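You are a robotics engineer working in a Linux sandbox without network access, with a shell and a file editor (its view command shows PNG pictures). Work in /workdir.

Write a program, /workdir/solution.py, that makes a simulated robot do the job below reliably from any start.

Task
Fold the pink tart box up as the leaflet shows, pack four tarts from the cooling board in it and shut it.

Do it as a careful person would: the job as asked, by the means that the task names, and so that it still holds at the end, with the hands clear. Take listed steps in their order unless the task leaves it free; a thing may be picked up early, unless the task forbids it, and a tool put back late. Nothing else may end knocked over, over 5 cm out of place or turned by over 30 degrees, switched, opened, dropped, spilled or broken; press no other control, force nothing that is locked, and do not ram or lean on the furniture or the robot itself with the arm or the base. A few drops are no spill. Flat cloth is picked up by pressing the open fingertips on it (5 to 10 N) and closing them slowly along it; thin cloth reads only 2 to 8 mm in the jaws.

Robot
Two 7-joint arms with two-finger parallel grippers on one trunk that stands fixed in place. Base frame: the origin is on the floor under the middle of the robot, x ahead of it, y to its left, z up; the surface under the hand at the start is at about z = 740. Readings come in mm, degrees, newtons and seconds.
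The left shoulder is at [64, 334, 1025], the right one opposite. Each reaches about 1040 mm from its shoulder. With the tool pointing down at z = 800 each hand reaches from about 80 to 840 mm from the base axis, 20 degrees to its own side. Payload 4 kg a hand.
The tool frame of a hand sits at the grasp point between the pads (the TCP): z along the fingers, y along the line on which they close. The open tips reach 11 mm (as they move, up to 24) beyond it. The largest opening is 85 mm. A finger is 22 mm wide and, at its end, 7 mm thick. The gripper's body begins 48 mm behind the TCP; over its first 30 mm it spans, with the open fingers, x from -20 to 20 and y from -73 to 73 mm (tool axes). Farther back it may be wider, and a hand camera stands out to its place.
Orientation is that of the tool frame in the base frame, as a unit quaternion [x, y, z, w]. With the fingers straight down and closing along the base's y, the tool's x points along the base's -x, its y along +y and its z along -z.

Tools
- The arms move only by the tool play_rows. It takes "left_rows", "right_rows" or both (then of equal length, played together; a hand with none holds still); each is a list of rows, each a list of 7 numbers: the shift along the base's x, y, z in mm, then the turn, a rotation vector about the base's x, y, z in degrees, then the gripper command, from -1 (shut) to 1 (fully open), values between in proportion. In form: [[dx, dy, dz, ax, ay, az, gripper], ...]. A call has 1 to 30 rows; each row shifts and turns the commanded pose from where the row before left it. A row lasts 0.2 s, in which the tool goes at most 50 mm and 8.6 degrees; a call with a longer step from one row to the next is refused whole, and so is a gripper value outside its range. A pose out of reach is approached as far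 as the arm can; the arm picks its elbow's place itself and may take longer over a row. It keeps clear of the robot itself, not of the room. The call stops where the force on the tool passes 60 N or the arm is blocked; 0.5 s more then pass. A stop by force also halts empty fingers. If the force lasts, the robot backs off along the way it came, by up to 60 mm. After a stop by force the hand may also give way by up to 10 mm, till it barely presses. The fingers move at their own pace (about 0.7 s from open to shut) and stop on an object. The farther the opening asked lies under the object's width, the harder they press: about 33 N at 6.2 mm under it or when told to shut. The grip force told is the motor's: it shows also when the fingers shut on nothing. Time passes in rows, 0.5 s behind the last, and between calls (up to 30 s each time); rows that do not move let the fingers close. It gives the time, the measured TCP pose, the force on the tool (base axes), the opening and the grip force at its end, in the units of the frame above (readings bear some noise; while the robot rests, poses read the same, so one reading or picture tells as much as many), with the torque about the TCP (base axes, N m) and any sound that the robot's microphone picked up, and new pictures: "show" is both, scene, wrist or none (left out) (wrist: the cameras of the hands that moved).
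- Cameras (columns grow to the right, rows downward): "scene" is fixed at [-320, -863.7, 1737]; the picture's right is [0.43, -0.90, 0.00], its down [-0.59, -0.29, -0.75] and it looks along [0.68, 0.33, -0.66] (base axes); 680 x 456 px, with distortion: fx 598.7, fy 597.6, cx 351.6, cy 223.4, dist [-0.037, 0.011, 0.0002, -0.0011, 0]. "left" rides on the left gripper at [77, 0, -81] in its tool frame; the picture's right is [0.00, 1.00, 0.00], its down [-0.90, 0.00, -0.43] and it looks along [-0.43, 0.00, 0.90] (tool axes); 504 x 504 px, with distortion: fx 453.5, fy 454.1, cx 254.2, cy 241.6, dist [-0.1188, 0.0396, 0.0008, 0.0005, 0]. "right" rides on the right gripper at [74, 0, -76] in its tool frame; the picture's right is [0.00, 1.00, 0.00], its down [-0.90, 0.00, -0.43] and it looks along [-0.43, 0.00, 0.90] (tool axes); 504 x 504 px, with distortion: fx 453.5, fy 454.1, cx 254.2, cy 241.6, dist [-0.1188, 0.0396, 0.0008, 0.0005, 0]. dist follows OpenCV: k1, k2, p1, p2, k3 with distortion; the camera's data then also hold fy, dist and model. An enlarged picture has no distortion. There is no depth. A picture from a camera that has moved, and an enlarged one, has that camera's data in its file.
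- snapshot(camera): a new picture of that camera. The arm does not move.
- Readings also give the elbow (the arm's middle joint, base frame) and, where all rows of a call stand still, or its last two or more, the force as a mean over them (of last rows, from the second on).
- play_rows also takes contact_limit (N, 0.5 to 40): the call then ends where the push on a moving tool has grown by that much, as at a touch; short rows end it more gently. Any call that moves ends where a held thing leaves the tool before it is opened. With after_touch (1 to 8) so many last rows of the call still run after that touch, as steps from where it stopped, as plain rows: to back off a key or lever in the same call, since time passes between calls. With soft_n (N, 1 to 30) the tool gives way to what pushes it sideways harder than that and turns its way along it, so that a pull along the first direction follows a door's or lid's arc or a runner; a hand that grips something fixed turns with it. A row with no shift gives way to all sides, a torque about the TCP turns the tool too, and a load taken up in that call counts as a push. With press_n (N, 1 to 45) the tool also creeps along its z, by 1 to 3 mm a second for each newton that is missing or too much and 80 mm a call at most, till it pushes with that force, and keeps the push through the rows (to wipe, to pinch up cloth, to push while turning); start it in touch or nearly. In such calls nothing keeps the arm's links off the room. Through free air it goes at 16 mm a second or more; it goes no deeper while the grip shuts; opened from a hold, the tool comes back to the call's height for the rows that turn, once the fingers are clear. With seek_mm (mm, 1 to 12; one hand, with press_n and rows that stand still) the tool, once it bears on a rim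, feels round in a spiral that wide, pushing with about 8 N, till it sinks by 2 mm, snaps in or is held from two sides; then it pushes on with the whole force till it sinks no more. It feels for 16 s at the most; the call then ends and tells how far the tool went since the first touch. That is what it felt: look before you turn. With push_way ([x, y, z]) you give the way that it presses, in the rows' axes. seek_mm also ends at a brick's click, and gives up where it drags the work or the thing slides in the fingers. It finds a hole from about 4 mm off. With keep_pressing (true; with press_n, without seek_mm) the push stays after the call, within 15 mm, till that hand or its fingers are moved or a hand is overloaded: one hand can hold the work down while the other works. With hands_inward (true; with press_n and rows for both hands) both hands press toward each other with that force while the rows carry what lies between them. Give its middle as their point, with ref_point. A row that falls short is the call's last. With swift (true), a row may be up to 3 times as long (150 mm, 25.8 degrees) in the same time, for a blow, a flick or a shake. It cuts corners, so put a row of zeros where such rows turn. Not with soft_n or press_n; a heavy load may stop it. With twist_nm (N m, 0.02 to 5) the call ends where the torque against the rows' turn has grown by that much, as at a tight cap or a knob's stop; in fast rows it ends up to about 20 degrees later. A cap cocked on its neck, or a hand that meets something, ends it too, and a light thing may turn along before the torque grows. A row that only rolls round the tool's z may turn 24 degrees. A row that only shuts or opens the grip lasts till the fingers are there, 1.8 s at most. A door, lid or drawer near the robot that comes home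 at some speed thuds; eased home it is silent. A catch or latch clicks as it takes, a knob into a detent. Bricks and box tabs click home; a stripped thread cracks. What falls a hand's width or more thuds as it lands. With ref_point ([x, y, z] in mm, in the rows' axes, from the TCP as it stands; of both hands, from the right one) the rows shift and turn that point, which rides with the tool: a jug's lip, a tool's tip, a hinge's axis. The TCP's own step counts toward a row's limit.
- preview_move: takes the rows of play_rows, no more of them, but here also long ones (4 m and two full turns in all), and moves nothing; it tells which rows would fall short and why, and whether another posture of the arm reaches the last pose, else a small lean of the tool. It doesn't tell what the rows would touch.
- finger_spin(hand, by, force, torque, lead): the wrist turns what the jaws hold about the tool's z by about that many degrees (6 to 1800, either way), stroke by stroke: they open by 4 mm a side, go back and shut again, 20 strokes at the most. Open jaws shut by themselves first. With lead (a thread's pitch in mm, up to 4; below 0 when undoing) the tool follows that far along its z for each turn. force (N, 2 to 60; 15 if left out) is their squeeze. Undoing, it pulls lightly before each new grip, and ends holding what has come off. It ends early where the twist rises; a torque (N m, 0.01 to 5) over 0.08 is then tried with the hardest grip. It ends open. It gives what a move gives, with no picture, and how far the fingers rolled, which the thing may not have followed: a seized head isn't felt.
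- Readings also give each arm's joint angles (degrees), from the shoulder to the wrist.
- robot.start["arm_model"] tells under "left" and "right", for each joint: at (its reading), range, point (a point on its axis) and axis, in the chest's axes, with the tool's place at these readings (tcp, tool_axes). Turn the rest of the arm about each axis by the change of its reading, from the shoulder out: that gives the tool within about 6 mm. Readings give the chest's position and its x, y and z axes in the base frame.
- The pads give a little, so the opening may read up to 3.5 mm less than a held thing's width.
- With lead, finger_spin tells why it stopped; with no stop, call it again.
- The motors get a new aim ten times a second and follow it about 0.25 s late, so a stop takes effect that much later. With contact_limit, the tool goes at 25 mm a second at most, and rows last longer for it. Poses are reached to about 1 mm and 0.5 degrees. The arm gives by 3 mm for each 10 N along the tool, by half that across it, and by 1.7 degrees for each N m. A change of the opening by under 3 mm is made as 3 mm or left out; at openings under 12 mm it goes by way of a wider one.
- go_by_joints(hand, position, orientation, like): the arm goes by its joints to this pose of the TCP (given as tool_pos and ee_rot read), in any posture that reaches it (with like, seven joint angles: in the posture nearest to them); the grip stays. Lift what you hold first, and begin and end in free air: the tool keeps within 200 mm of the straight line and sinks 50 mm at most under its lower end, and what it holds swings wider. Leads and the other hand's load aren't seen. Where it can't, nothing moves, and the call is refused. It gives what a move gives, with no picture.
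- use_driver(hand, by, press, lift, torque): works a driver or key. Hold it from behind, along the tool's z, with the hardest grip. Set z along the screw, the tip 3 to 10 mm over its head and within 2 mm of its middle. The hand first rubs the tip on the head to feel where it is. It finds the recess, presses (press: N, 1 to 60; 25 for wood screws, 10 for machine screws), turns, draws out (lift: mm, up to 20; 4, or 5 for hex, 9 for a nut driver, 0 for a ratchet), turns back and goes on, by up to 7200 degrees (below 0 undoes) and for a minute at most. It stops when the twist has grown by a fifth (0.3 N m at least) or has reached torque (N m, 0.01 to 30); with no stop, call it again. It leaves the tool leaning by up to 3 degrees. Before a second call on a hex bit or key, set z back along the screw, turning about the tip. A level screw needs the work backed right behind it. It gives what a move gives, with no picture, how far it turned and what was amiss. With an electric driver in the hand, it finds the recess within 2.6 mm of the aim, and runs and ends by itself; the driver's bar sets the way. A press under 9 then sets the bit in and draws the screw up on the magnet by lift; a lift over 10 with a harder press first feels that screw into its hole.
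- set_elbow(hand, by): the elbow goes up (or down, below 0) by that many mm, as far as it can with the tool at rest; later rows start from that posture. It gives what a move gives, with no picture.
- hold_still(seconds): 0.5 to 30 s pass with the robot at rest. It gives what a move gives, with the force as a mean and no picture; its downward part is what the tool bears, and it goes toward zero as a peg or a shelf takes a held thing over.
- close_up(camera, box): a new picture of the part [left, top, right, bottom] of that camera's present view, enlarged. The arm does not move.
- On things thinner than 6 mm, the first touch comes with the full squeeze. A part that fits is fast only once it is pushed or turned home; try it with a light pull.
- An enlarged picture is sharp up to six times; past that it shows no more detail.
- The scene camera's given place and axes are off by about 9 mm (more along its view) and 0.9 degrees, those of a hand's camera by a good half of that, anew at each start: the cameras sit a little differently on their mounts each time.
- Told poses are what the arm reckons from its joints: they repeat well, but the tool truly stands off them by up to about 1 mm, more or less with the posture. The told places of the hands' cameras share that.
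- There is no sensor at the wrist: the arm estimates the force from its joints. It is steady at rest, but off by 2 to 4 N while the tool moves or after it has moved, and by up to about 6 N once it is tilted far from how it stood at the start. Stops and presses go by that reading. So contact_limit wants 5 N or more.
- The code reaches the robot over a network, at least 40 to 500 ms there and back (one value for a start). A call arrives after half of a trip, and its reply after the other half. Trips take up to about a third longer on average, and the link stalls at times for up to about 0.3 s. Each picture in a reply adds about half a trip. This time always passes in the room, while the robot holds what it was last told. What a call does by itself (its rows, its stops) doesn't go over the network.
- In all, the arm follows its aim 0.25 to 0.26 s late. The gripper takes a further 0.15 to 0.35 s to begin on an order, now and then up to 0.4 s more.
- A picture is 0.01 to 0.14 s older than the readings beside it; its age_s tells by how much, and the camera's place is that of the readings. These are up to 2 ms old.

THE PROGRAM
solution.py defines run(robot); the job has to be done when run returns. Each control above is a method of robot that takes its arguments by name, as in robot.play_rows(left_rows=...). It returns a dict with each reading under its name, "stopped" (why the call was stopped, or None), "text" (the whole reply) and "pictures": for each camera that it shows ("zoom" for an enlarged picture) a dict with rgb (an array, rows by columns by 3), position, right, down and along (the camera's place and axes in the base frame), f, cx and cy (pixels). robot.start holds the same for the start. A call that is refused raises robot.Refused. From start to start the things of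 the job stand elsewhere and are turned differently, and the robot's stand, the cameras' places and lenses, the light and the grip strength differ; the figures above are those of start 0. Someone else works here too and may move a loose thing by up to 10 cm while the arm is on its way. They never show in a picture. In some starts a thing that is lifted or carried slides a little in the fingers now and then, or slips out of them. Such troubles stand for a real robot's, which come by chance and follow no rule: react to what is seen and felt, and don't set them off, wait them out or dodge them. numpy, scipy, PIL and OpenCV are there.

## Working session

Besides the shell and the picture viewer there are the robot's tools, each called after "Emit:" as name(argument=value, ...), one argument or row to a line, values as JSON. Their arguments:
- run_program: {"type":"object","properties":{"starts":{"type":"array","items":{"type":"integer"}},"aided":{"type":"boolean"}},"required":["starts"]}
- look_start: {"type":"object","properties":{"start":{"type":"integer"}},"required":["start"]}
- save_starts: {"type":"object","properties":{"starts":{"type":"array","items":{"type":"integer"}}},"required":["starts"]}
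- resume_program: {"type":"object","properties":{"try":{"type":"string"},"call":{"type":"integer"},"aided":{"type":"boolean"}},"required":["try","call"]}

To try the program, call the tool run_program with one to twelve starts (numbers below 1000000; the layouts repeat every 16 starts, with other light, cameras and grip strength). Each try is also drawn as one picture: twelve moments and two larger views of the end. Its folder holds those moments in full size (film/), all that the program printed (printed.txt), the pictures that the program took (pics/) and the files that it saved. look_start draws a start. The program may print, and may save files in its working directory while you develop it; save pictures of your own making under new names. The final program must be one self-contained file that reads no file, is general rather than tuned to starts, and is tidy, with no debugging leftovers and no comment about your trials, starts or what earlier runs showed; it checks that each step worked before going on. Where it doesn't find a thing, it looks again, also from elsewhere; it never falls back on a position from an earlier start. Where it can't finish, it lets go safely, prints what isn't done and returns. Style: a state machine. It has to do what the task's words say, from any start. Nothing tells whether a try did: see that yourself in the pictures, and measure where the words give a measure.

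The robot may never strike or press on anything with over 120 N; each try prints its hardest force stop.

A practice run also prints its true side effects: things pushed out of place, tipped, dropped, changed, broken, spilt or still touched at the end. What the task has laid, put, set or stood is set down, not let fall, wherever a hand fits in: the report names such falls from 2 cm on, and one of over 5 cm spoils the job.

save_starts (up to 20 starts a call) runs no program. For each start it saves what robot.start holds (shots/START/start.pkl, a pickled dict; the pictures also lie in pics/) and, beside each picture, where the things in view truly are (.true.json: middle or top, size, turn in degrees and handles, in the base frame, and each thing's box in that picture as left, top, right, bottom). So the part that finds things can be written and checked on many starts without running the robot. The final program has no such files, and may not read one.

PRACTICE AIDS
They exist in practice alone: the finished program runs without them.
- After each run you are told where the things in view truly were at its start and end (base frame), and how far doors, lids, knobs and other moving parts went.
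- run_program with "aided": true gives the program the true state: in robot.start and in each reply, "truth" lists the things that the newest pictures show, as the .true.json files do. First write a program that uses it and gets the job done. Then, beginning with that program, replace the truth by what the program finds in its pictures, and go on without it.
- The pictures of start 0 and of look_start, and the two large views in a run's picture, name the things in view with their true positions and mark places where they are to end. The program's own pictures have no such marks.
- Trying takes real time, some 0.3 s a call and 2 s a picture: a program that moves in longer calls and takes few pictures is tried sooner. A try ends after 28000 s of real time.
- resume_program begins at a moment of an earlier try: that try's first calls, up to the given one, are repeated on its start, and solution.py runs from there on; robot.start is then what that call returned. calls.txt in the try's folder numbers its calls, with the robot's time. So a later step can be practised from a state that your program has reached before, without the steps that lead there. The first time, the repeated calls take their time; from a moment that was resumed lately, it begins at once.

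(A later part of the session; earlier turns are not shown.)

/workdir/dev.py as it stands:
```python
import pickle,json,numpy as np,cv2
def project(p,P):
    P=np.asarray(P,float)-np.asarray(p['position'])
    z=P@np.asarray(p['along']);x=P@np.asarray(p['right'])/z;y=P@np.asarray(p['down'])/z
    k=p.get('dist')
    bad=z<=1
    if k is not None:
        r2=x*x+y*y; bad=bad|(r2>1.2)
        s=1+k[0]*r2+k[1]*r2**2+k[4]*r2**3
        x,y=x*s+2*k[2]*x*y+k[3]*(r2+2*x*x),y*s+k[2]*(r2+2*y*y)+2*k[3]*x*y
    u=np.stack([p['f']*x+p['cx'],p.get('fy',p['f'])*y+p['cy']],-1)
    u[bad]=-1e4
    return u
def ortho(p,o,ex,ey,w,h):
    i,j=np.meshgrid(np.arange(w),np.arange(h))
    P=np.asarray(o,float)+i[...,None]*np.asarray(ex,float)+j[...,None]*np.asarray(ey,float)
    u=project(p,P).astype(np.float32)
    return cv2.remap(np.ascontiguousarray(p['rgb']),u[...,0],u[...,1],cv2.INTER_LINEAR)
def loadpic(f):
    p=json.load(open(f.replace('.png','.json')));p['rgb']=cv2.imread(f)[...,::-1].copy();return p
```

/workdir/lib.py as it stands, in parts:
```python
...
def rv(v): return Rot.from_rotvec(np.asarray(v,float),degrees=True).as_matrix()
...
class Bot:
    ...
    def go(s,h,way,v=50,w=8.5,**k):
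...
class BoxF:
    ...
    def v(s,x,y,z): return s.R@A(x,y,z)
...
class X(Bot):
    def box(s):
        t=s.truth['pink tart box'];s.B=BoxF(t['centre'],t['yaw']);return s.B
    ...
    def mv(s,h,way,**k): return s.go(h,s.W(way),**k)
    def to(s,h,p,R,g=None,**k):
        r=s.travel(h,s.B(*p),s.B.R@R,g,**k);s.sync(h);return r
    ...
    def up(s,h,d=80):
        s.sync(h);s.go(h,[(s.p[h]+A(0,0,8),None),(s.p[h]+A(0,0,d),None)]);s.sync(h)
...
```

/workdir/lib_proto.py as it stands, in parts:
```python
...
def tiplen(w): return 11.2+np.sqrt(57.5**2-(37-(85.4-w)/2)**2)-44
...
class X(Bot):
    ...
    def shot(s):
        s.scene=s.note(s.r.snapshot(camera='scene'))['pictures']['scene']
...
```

View /workdir/v/top.png

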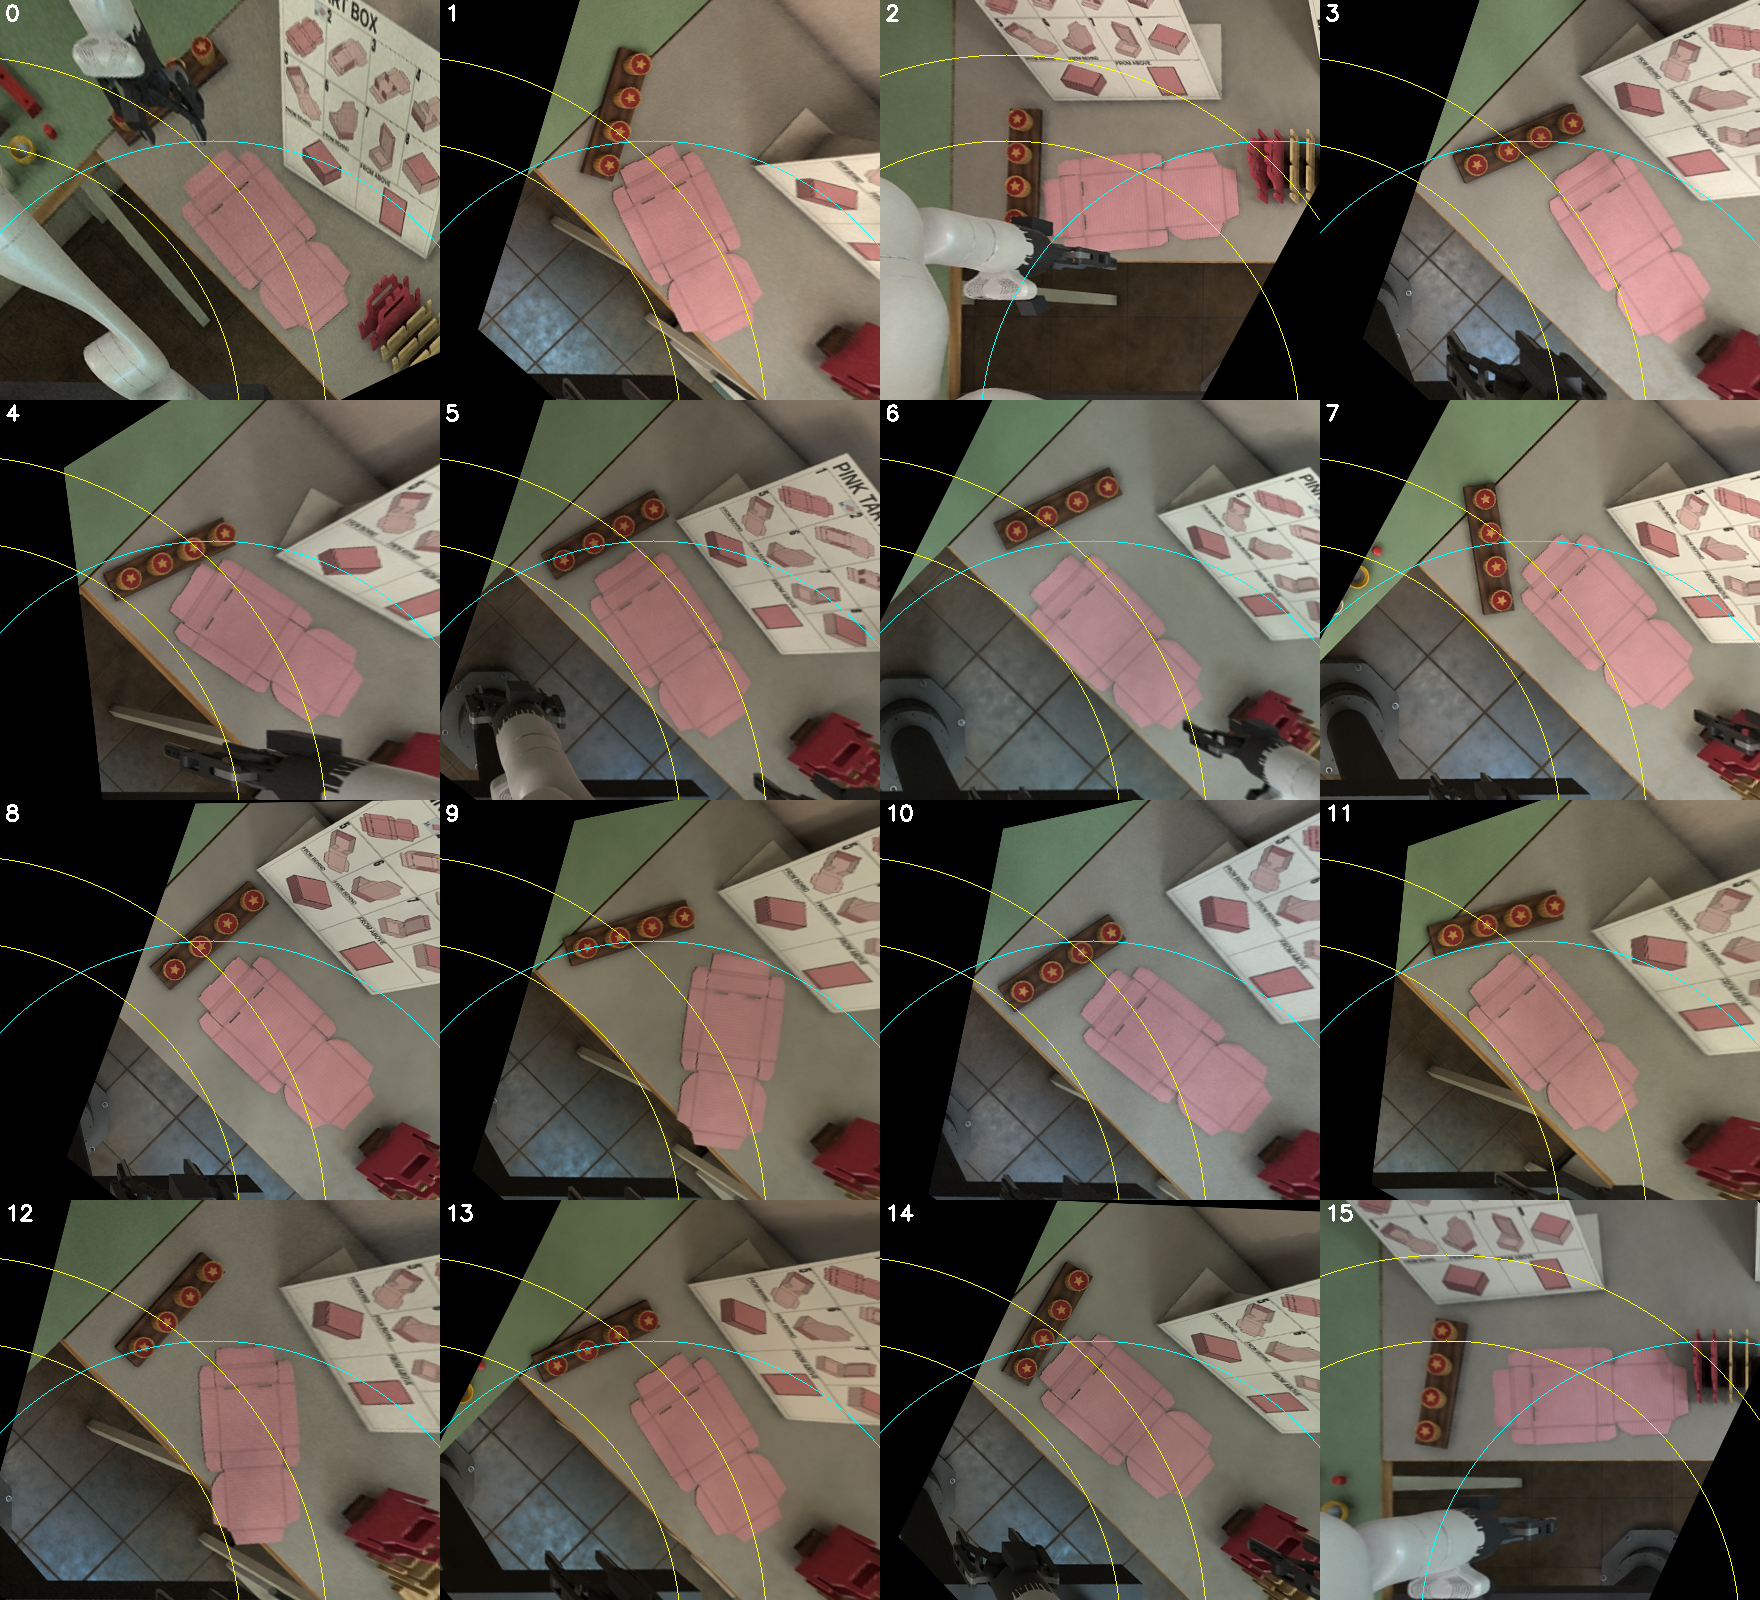

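```bash
cd /workdir && cat > solution.py <<'EOF'
import sys
sys.path.insert(0,'/workdir')
from stages import *
def run(robot):
    b=X(robot);b.box();h='right'
    r=robot.preview_move(right_rows=[[100,0,0,0,0,0,1],[900,0,0,0,0,0,1]]);print({k:str(v)[:400] for k,v in r.items() if k!='truth'})
    r=robot.preview_move(right_rows=[[10,0,0,0,0,0,1],[0,0,0,0,0,100,1]]);print({k:str(v)[:400] for k,v in r.items() if k!='truth'})
    def rep(t):
        b.shot();b.rep(h,t)
    for g,n in((1,6),(-1,6),(1,3)):
        b.box();L=tiplen(85 if g>0 else 0)
        b.to(h,(0,20,3+L+60),V,g);b.mv(h,[((0,20,3+L+1),V),S,S])
        b.go(h,[S]*4,press_n=n,push_way=[0,0,-1]);rep(f'g={g} n={n} pressed')
        d=b.B.v(6,6,0)
        b.go(h,[(b.p[h]+d*k,None) for k in range(1,6)],press_n=n,push_way=[0,0,-1]);rep('dragged 30,30')
        R=b.R[h]
        b.go(h,[(None,rv([0,0,3*k])@R) for k in range(1,6)],press_n=n,push_way=[0,0,-1]);rep('turned 15')
        b.up(h,60)
EOF
```

```text
(no output)
```

Emit:
run_program(
  starts=[9],
  aided=true,
)

```text
start 9: the program ran to its end; ended at 34 s after 29 calls; force stops 0; side effects: none; picture: runs/041_start9/film.png
truly, at the start (base frame, mm): pink tart box middle [602.0, -534.0, 741.0], turned 83.0 degrees; tart middle [844.0, -305.0, 759.0], turned -88.0 degrees; pink tart box inside top [601.0, -534.0, 743.0], turned 83.0 degrees; tart middle [792.0, -147.0, 759.0], turned -162.0 degrees; tart middle [818.0, -226.0, 759.0], turned -125.0 degrees; tart middle [870.0, -383.0, 759.0], turned -51.0 degrees; pink tart box left back ear middle [488.0, -619.0, 741.0], turned to 0.0 degrees (shut 90.0, open 0.0); pink tart box left lid wing middle [389.0, -597.0, 741.0], turned to 0.0 degrees (shut 90.0, open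 0.0); crate end middle [322.0, -767.0, 810.0], turned -135.0 degrees; pink tart box back wall middle [500.0, -521.0, 741.0], turned to -0.0 degrees (shut 90.0, open 0.0); pink tart box lid middle [403.0, -509.0, 741.0], turned to 0.0 degrees (shut 90.0, open 0.0); pink tart box left side middle [590.0, -632.0, 741.0], turned to 0.0 degrees (shut 90.0, open 0.0); crate end middle [296.0, -793.0, 810.0], turned -135.0 degrees; pink tart box lid flap middle [310.0, -498.0, 741.0], turned to 0.0 degrees (shut 90.0, open 0.0); pink tart box right lid wing middle [411.0, -421.0, 741.0], turned to 0.0 degrees (shut 90.0, open 0.0); pink tart box right back ear middle [513.0, -424.0, 741.0], turned to 0.0 degrees (shut 90.0, open 0.0)
truly, at the end (base frame, mm): pink tart box middle [571.0, -480.0, 741.0], turned 85.0 degrees; tart middle [844.0, -305.0, 759.0], turned -88.0 degrees; pink tart box inside top [569.0, -479.0, 743.0], turned 85.0 degrees; tart middle [792.0, -147.0, 759.0], turned -162.0 degrees; tart middle [818.0, -226.0, 759.0], turned -125.0 degrees; tart middle [870.0, -383.0, 759.0], turned -51.0 degrees; pink tart box back wall middle [468.0, -470.0, 742.0], turned to 0.0 degrees (shut 90.0, open 0.0); pink tart box right side middle [580.0, -382.0, 742.0], turned to 0.1 degrees (shut 90.0, open 0.0); pink tart box right back ear middle [477.0, -373.0, 742.0], turned to 0.1 degrees (shut 90.0, open 0.0); pink tart box left side middle [562.0, -577.0, 742.0], turned to 0.2 degrees (shut 90.0, open 0.0); pink tart box left back ear middle [460.0, -568.0, 742.0], turned to 0.2 degrees (shut 90.0, open 0.0); pink tart box front wall middle [674.0, -489.0, 742.0], turned to 0.0 degrees (shut 90.0, open 0.0); pink tart box lid middle [370.0, -461.0, 742.0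], turned to -0.0 degrees (shut 90.0, open 0.0); pink tart box right front ear middle [684.0, -392.0, 742.0], turned to -0.0 degrees (shut 90.0, open 0.0); pink tart box wall top middle [698.0, -491.0, 742.0], turned to 0.0 degrees (shut 90.0, open 0.0); pink tart box right lid wing middle [375.0, -373.0, 742.0], turned to 0.0 degrees (shut 90.0, open 0.0)
truly, parts that move: pink tart box left back ear turns from 90 (shut) to 0 (open) degrees: 0 at the start, 0 to 0.2 on the way, 0.2 at the end; pink tart box left lid wing turns from 90 (shut) to 0 (open) degrees: 0 at the start, 0 to 0 on the way, 0 at the end; pink tart box back wall turns from 90 (shut) to 0 (open) degrees: -0 at the start, -0 to -0 on the way, 0 at the end; pink tart box lid turns from 90 (shut) to 0 (open) degrees: 0 at the start, 0 to 0 on the way, -0 at the end; pink tart box left side turns from 90 (shut) to 0 (open) degrees: 0 at the start, 0 to 0.2 on the way, 0.2 at the end; pink tart box lid flap turns from 90 (shut) to 0 (open) degrees: 0 at the start, 0 to 0 on the way, 0 at the end; pink tart box right lid wing turns from 90 (shut) to 0 (open) degrees: 0 at the start, 0 to 0 on the way, 0 at the end; pink tart box right back ear turns from 90 (shut) to 0 (open) degrees: 0 at the start, 0 to 0.1 on the way, 0.1 at the end
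{'stopped': 'None', 'text': 'right hand would fall short: row 2 (row 2: joint 4, 6 at its end (1 is at the shoulder); short by 798.0 mm and 0.0 degrees; no clear posture reaches the last pose from here)', 'right hand would fall short': 'row 2 (row 2: joint 4, 6 at its end (1 is at the shoulder); short by 798.0 mm and 0.0 degrees; no clear posture reaches the last pose from here)', 'pictures': '{}'}
{'stopped': 'None', 'text': 'every row is in reach', 'every row is in reach': '', 'pictures': '{}'}
g=1 n=6 pressed tip [  0.5  20.2 -10.8] F [1.9 1.  6.3] box [0. 0. 1.] 83.0 0 []
dragged 30,30 tip [ 28.7  48.2 -11.5] F [-2.1 -2.4  6.5] box [18.6 12.4  1. ] 83.0 0 []
turned 15 tip [ 31.8  49.7 -11.1] F [ 1.  -0.5  7.5] box [18.6 12.4  1. ] 84.0 0 []
g=-1 n=6 pressed tip [ 0.3 20.3  2.3] F [0.2 1.6 6.4] box [0. 0. 1.] 83.0 0 []
dragged 30,30 tip [27.7 47.9  2.2] F [-1.5 -1.4  5.4] box [17.3 15.2  1. ] 84.0 0 []
turned 15 tip [29.7 47.9  2.2] F [ 0.9 -2.   5.4] box [17.3 15.2  1. ] 84.0 0 []
g=1 n=3 pressed tip [ -0.2  19.8 -10.7] F [0.3 1.3 3.8] box [-1.  -0.1  1. ] 84.0 0 []
dragged 30,30 tip [ 29.5  50.2 -10.8] F [-0.8 -1.7  3.6] box [13.1  9.4  1. ] 85.0 0 []
turned 15 tip [ 29.6  50.5 -10.7] F [ 0.3 -2.2  1.3] box [13.1  9.4  1. ] 85.0 0 []
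```

Emit:
save_starts(
  starts=[16,18,20,25,31,32,48,100,1001,5002],
)

```text
shots/16: start.pkl, pics/000_scene.true.json, pics/000_right.true.json, pics/000_left.true.json
shots/18: start.pkl, pics/000_scene.true.json, pics/000_right.true.json, pics/000_left.true.json
shots/20: start.pkl, pics/000_scene.true.json, pics/000_right.true.json, pics/000_left.true.json
shots/25: start.pkl, pics/000_scene.true.json, pics/000_right.true.json, pics/000_left.true.json
shots/31: start.pkl, pics/000_scene.true.json, pics/000_right.true.json, pics/000_left.true.json
shots/32: start.pkl, pics/000_scene.true.json, pics/000_right.true.json, pics/000_left.true.json
shots/48: start.pkl, pics/000_scene.true.json, pics/000_right.true.json, pics/000_left.true.json
shots/100: start.pkl, pics/000_scene.true.json, pics/000_right.true.json, pics/000_left.true.json
shots/1001: start.pkl, pics/000_scene.true.json, pics/000_right.true.json, pics/000_left.true.json
shots/5002: start.pkl, pics/000_scene.true.json, pics/000_right.true.json, pics/000_left.true.json
```

```bash
cd /workdir && ls && wc -l lib.py stages.py dev.py solution.py
```

```text
__pycache__
dev.py
lib.py
lib_proto.py
pics
runs
sheet.py
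shots
solution.py
stages.py
stages_proto.py
start0
t1.py
tab.py
v
  177 lib.py
  346 stages.py
   20 dev.py
   18 solution.py
  561 total
```

```bash
cd /workdir && cat lib.py
```

```text
import numpy as np, cv2
from scipy.spatial.transform import Rotation as Rot
A=lambda *a: np.array(a,float)
def unit(v): v=np.asarray(v,float); return v/np.linalg.norm(v)
def rv(v): return Rot.from_rotvec(np.asarray(v,float),degrees=True).as_matrix()
def frame(z,y):
    z=unit(z); y=np.asarray(y,float); y=unit(y-z*(y@z)); return np.stack([np.cross(y,z),y,z],1)
class Bot:
    def __init__(s,robot):
        s.r=robot; s.last=robot.start; s.p={};s.R={};s.g={}
        s.truth={}
        s.chain={h:Chain(robot.start if 'arm_model' in robot.start else MODEL(),h) for h in('left','right')}
        s.note(robot.start)
        for h in('left','right'):
            s.sync(h); s.g[h]=float(np.clip(s.last[h+'_width']/42.5-1,-1,1))
    def note(s,r):
        s.last={**s.last,**r}
        with open('log.txt','a') as f: f.write('--\n'+'\n'.join(l[:200] for l in str(r.get('text','')).split('\n') if not l.startswith(('truth','chest')))[:1500]+'\n')
        for t in r.get('truth') or []:
            s.truth[t['name']]=t
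        return r
    def pose(s,h): return A(*s.last[h+'_tool_pos']),Rot.from_quat(s.last[h+'_ee_rot']).as_matrix()
    def sync(s,h): s.p[h],s.R[h]=s.pose(h)
    def rows(s,h,way,v=50,w=8.5):
        p,R,g=s.p[h],s.R[h],s.g[h];out=[]
        for q in way:
            p2=p if q[0] is None else np.asarray(q[0],float);R2=R if q[1] is None else q[1]
            if len(q)>2 and q[2] is not None: g=q[2]
            d=p2-p;r=Rot.from_matrix(R2@R.T).as_rotvec(degrees=True)
            n=max(1,int(np.ceil(max(np.linalg.norm(d)/(v-1e-3),np.linalg.norm(r)/w))))
            out+=[[*(d/n),*(r/n),g]]*n;p,R=p2,R2
        s.p[h],s.R[h],s.g[h]=p,R,g
        return [[float(x) for x in r] for r in out]
    def go(s,h,way,v=50,w=8.5,**k):
        show=k.pop('show',None)
        steps=[]
        for q in way:
            p0,R0=s.p[h],s.R[h]
            for r in s.rows(h,[q],v,w):
                p0,R0=p0+A(*r[:3]),rv(r[3:6])@R0;steps.append((p0,R0,r[6],r))
        while steps:
            part,steps=steps[:30],steps[30:]
            kk=dict(k)
            if show and not steps: kk['show']=show
            r=s.note(s.r.play_rows(**{h+'_rows':[q[3] for q in part]},**kk))
            short=[f'{a}: {v}' for a,v in r.items() if 'reach' in a or 'short' in a]
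            if short: print('SHORT',short,r[h+'_joint angles']); s.sync(h); break
            if r['stopped']:
                if 'as much as was asked' not in r['stopped']: print('STOP',h,r['stopped'][:70])
                s.sync(h)
                if 'left the tool' in r['stopped']:
                    i=int(r['stopped'].split('row ')[1].split()[0])-1
                    return s.go(h,[q[:3] for q in part[i:]+steps],v,w,**k)
                break
        return r
    def turn_way(s,h,p,R,g=None):
        p0,R0=s.p[h],s.R[h];ch=s.chain[h]
        ax=np.cross(R0[:,2],R[:,2]);n=np.linalg.norm(ax)
        swing=ax/n*np.degrees(np.arctan2(n,R0[:,2]@R[:,2])) if n>1e-6 else np.zeros(3)
        tw=Rot.from_matrix((rv(swing)@R0).T@R).as_rotvec(degrees=True)[2]
        best=None
        for t in (tw,tw-360*np.sign(tw)):
            n=int(max(abs(t)/8,np.linalg.norm(swing)/8,np.hypot(t,np.linalg.norm(swing))/8.3,np.linalg.norm(p-p0)/45))+1
            way=[(p0+(p-p0)*k/n,rv(swing*k/n)@R0@rv([0,0,t*k/n]),g) for k in range(1,n+1)]
            q=A(*s.last[h+'_joint angles']);lim=ch.lim[6].copy();ch.lim[6]=[-999,999]
            for P,Q,_ in way[::-3][::-1]: q,e=ch.ik(P,Q,q,8,free7=True)
            ch.lim[6]=lim
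            cost=max(0,abs(q[6])-165)*10+abs(t)*0.1
            if best is None or cost<best[0]:best=(cost,way,q)
            if cost<18:break
        return best[1]
    def travel(s,h,p,R,g=None,**k):
        return s.go(h,s.turn_way(h,np.asarray(p,float),R,g),**k)
    def say(s,h,tag=''):
        p,R=s.pose(h)
        print(tag,h,'t',s.last['clock'],'pos',p,'err',np.round(p-s.p[h],1),'rot',np.round(Rot.from_matrix(R@s.R[h].T).as_rotvec(degrees=True),1),'F',s.last[h+'_force'],'w',s.last[h+'_width'],'gf',s.last[h+'_finger_force'])
    def zoom(s,P,half=60,cam='scene',pic=None):
        u=project(pic or s.scene,A(*P)[None])[0]
        hw=half*1.49 if cam=='scene' else half
        W,H=(680,456) if cam=='scene' else (504,504)
        u=np.clip(u,[hw,half],[W-hw,H-half])
        return s.note(s.r.close_up(camera=cam,box=[int(u[0]-hw),int(u[1]-half),int(u[0]+hw),int(u[1]+half)]))
    def angles(s,tag=''):
        print(tag,{k.replace('pink tart box','').strip():t.get('now',(t.get('centre'),t.get('yaw'),t.get('tilt'))) for k,t in s.truth.items() if k.startswith('pink') and 'inside' not in k})
def project(p,P):
    P=np.asarray(P,float)-np.asarray(p['position'])
    z=P@np.asarray(p['along']);x=P@np.asarray(p['right'])/z;y=P@np.asarray(p['down'])/z
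    k=p.get('dist')
    if k is not None:
        r2=x*x+y*y
        s=1+k[0]*r2+k[1]*r2**2+k[4]*r2**3
        x,y=x*s+2*k[2]*x*y+k[3]*(r2+2*x*x),y*s+k[2]*(r2+2*y*y)+2*k[3]*x*y
    return np.stack([p['f']*x+p['cx'],p.get('fy',p['f'])*y+p['cy']],-1)
class Chain:
    def __init__(s,start,h):
        m=start['arm_model'][h]; o=A(*start['chest position'])
        s.at=A(*m['at']);s.lim=np.array(m['range'],float);s.pt=np.array(m['point'])+o;s.ax=np.array([unit(a) for a in m['axis']])
        s.tcp=A(*m['tcp'])+o;s.R=Rot.from_matrix(np.array(m['tool_axes']).T).as_matrix()
    def fk(s,q):
        Rs=Rot.from_rotvec(s.ax*np.radians(np.asarray(q)-s.at)[:,None]).as_matrix()
        R=np.eye(3);t=np.zeros(3);pts=[];axs=[]
        for i in range(7):
            pts.append(R@s.pt[i]+t);axs.append(R@s.ax[i])
            t=t+R@(s.pt[i]-Rs[i]@s.pt[i]);R=R@Rs[i]
        return R@s.tcp+t,R@s.R,np.array(pts),np.array(axs)
    def ik(s,p,R,q,it=60,free7=False):
        q=np.array(q,float)
        for _ in range(it):
            P,Q,pts,axs=s.fk(q)
            e=np.r_[(p-P)/300,Rot.from_matrix(R@Q.T).as_rotvec()]
            if np.linalg.norm(e)<1e-3:break
            J=np.vstack([np.cross(axs,P-pts).T/300,axs.T])
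            W=A(1,1,0.1,1,1,1,10);d=np.degrees(W*(J.T@np.linalg.solve((J*W)@J.T+1e-3*np.eye(6),e)))
            q=np.clip(q+d*min(1,15/np.abs(d).max()),s.lim[:,0],s.lim[:,1])
        return q,np.linalg.norm(e)*300
def tiplen(w): return 11.2+np.sqrt(57.5**2-(37-(85.4-w)/2)**2)-44
def gw(w): return float(np.clip(w/42.6-1,-1,1))
class BoxF:
    def __init__(s,c,yaw):
        s.o=A(c[0],c[1],740);s.R=rv([0,0,yaw])
    def __call__(s,x,y,z): return s.o+s.R@A(x,y,z)
    def v(s,x,y,z): return s.R@A(x,y,z)
    def inv(s,P): return s.R.T@(np.asarray(P)-s.o)
def ang(b,*names):
    return {n:b.truth.get('pink tart box '+n,{}).get('now') for n in names}

def MODEL():
    import pickle;return pickle.load(open('/workdir/shots/0/start.pkl','rb'))

T=24.4
S=(None,None)
def _finger():
    d=np.arange(0,60,0.5);y=np.interp(d,[0,37,51,88],[8,13,30,62])
    return np.concatenate([np.stack([sx*11+0*d,sy*y,T-d],1) for sx in(1,-1) for sy in(1,-1)])
FINGER=_finger()
CORNERS=np.array([[sx*11,sy*8,T] for sx in(1,-1) for sy in(1,-1)],float)
def against(R,H,e0,n0,a,r,L,top=999,xmax=999):
    """TCP (same frame as H) with the closed tips on the outer face of a flap folded by a degrees"""
    e0=A(*e0);n0=A(*n0);c,s=np.cos(np.radians(a)),np.sin(np.radians(a))
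    e=c*e0+s*n0;n=c*n0-s*e0;ax=np.cross(e,n)
    C=CORNERS@R.T;w=np.exp(C@n/2);lead=(w/w.sum())@C
    p=A(*H)+e*(r-lead@e)-ax*((R@A(0,0,T))@ax)
    P=p+np.vstack([FINGER,np.linspace(CORNERS[0],CORNERS[2],23),np.linspace(CORNERS[1],CORNERS[3],23),np.linspace(CORNERS[0],CORNERS[1],17),np.linspace(CORNERS[2],CORNERS[3],17)])@R.T-A(*H)
    return p-n*((P@n)[(P@e<=L)&(P[:,2]<=top)&(P[:,0]<=xmax)].max()+1.5)
def tool(tilt,azim,cam):
    """tool leaning by tilt toward azimuth azim (box frame), camera side toward cam"""
    t,a=np.radians(tilt),np.radians(azim)
    z=-A(np.sin(t)*np.cos(a),np.sin(t)*np.sin(a),np.cos(t))
    x=A(*cam);x=unit(x-z*(x@z));return np.stack([x,np.cross(z,x),z],1)
def low(R): 
    C=CORNERS@R.T;w=np.exp(-C[:,2]*5-(-C[:,2]*5).max());return (w/w.sum())@C
class X(Bot):
    def box(s):
        t=s.truth['pink tart box'];s.B=BoxF(t['centre'],t['yaw']);return s.B
    def W(s,way): return [(None if q[0] is None else s.B(*q[0]),None if q[1] is None else s.B.R@q[1],*q[2:]) for q in way]
    def mv(s,h,way,**k): return s.go(h,s.W(way),**k)
    def to(s,h,p,R,g=None,**k):
        r=s.travel(h,s.B(*p),s.B.R@R,g,**k);s.sync(h);return r
    def here(s,h): return s.B.inv(s.p[h]),s.B.R.T@s.R[h]
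    def hold(s,h,x,y,R,n=20,z=3):
        p=A(x,y,z)-low(R)
        s.to(h,p+A(0,0,75),R,-1);s.mv(h,[(p+A(0,0,2),R)])
        f0=s.F(h)
        s.go(h,[S]*6,press_n=n,push_way=[0,0,-1],keep_pressing=True)
        f=s.F(h)-f0;d=s.B.v(f[0],f[1],0)*0.35
        s.go(h,[(s.p[h]+d,None),S,S],press_n=n,push_way=[0,0,-1],keep_pressing=True);s.sync(h)
        print('hold',h,f,s.F(h)-f0)
    def F(s,h): return s.B.R.T@A(*s.last[h+'_force'])
    def up(s,h,d=80):
        s.sync(h);s.go(h,[(s.p[h]+A(0,0,8),None),(s.p[h]+A(0,0,d),None)]);s.sync(h)
    def rep(s,h,tag,*names):
        p,Q=s.pose(h);t=s.truth['pink tart box']
        print(tag,'tip',s.B.inv(p+Q@A(0,0,T)),'F',s.B.R.T@s.last[h+'_force'],'box',s.B.inv(t['centre']),t['yaw'],t['tilt'],[s.truth.get('pink tart box '+n,{}).get('now') for n in names],flush=True)
    def shot(s):
        s.scene=s.note(s.r.snapshot(camera='scene'))['pictures']['scene']
    def zz(s,x,y,z,half=90): return s.zoom(s.B(x,y,z),half)
np.set_printoptions(precision=1,suppress=True)
```

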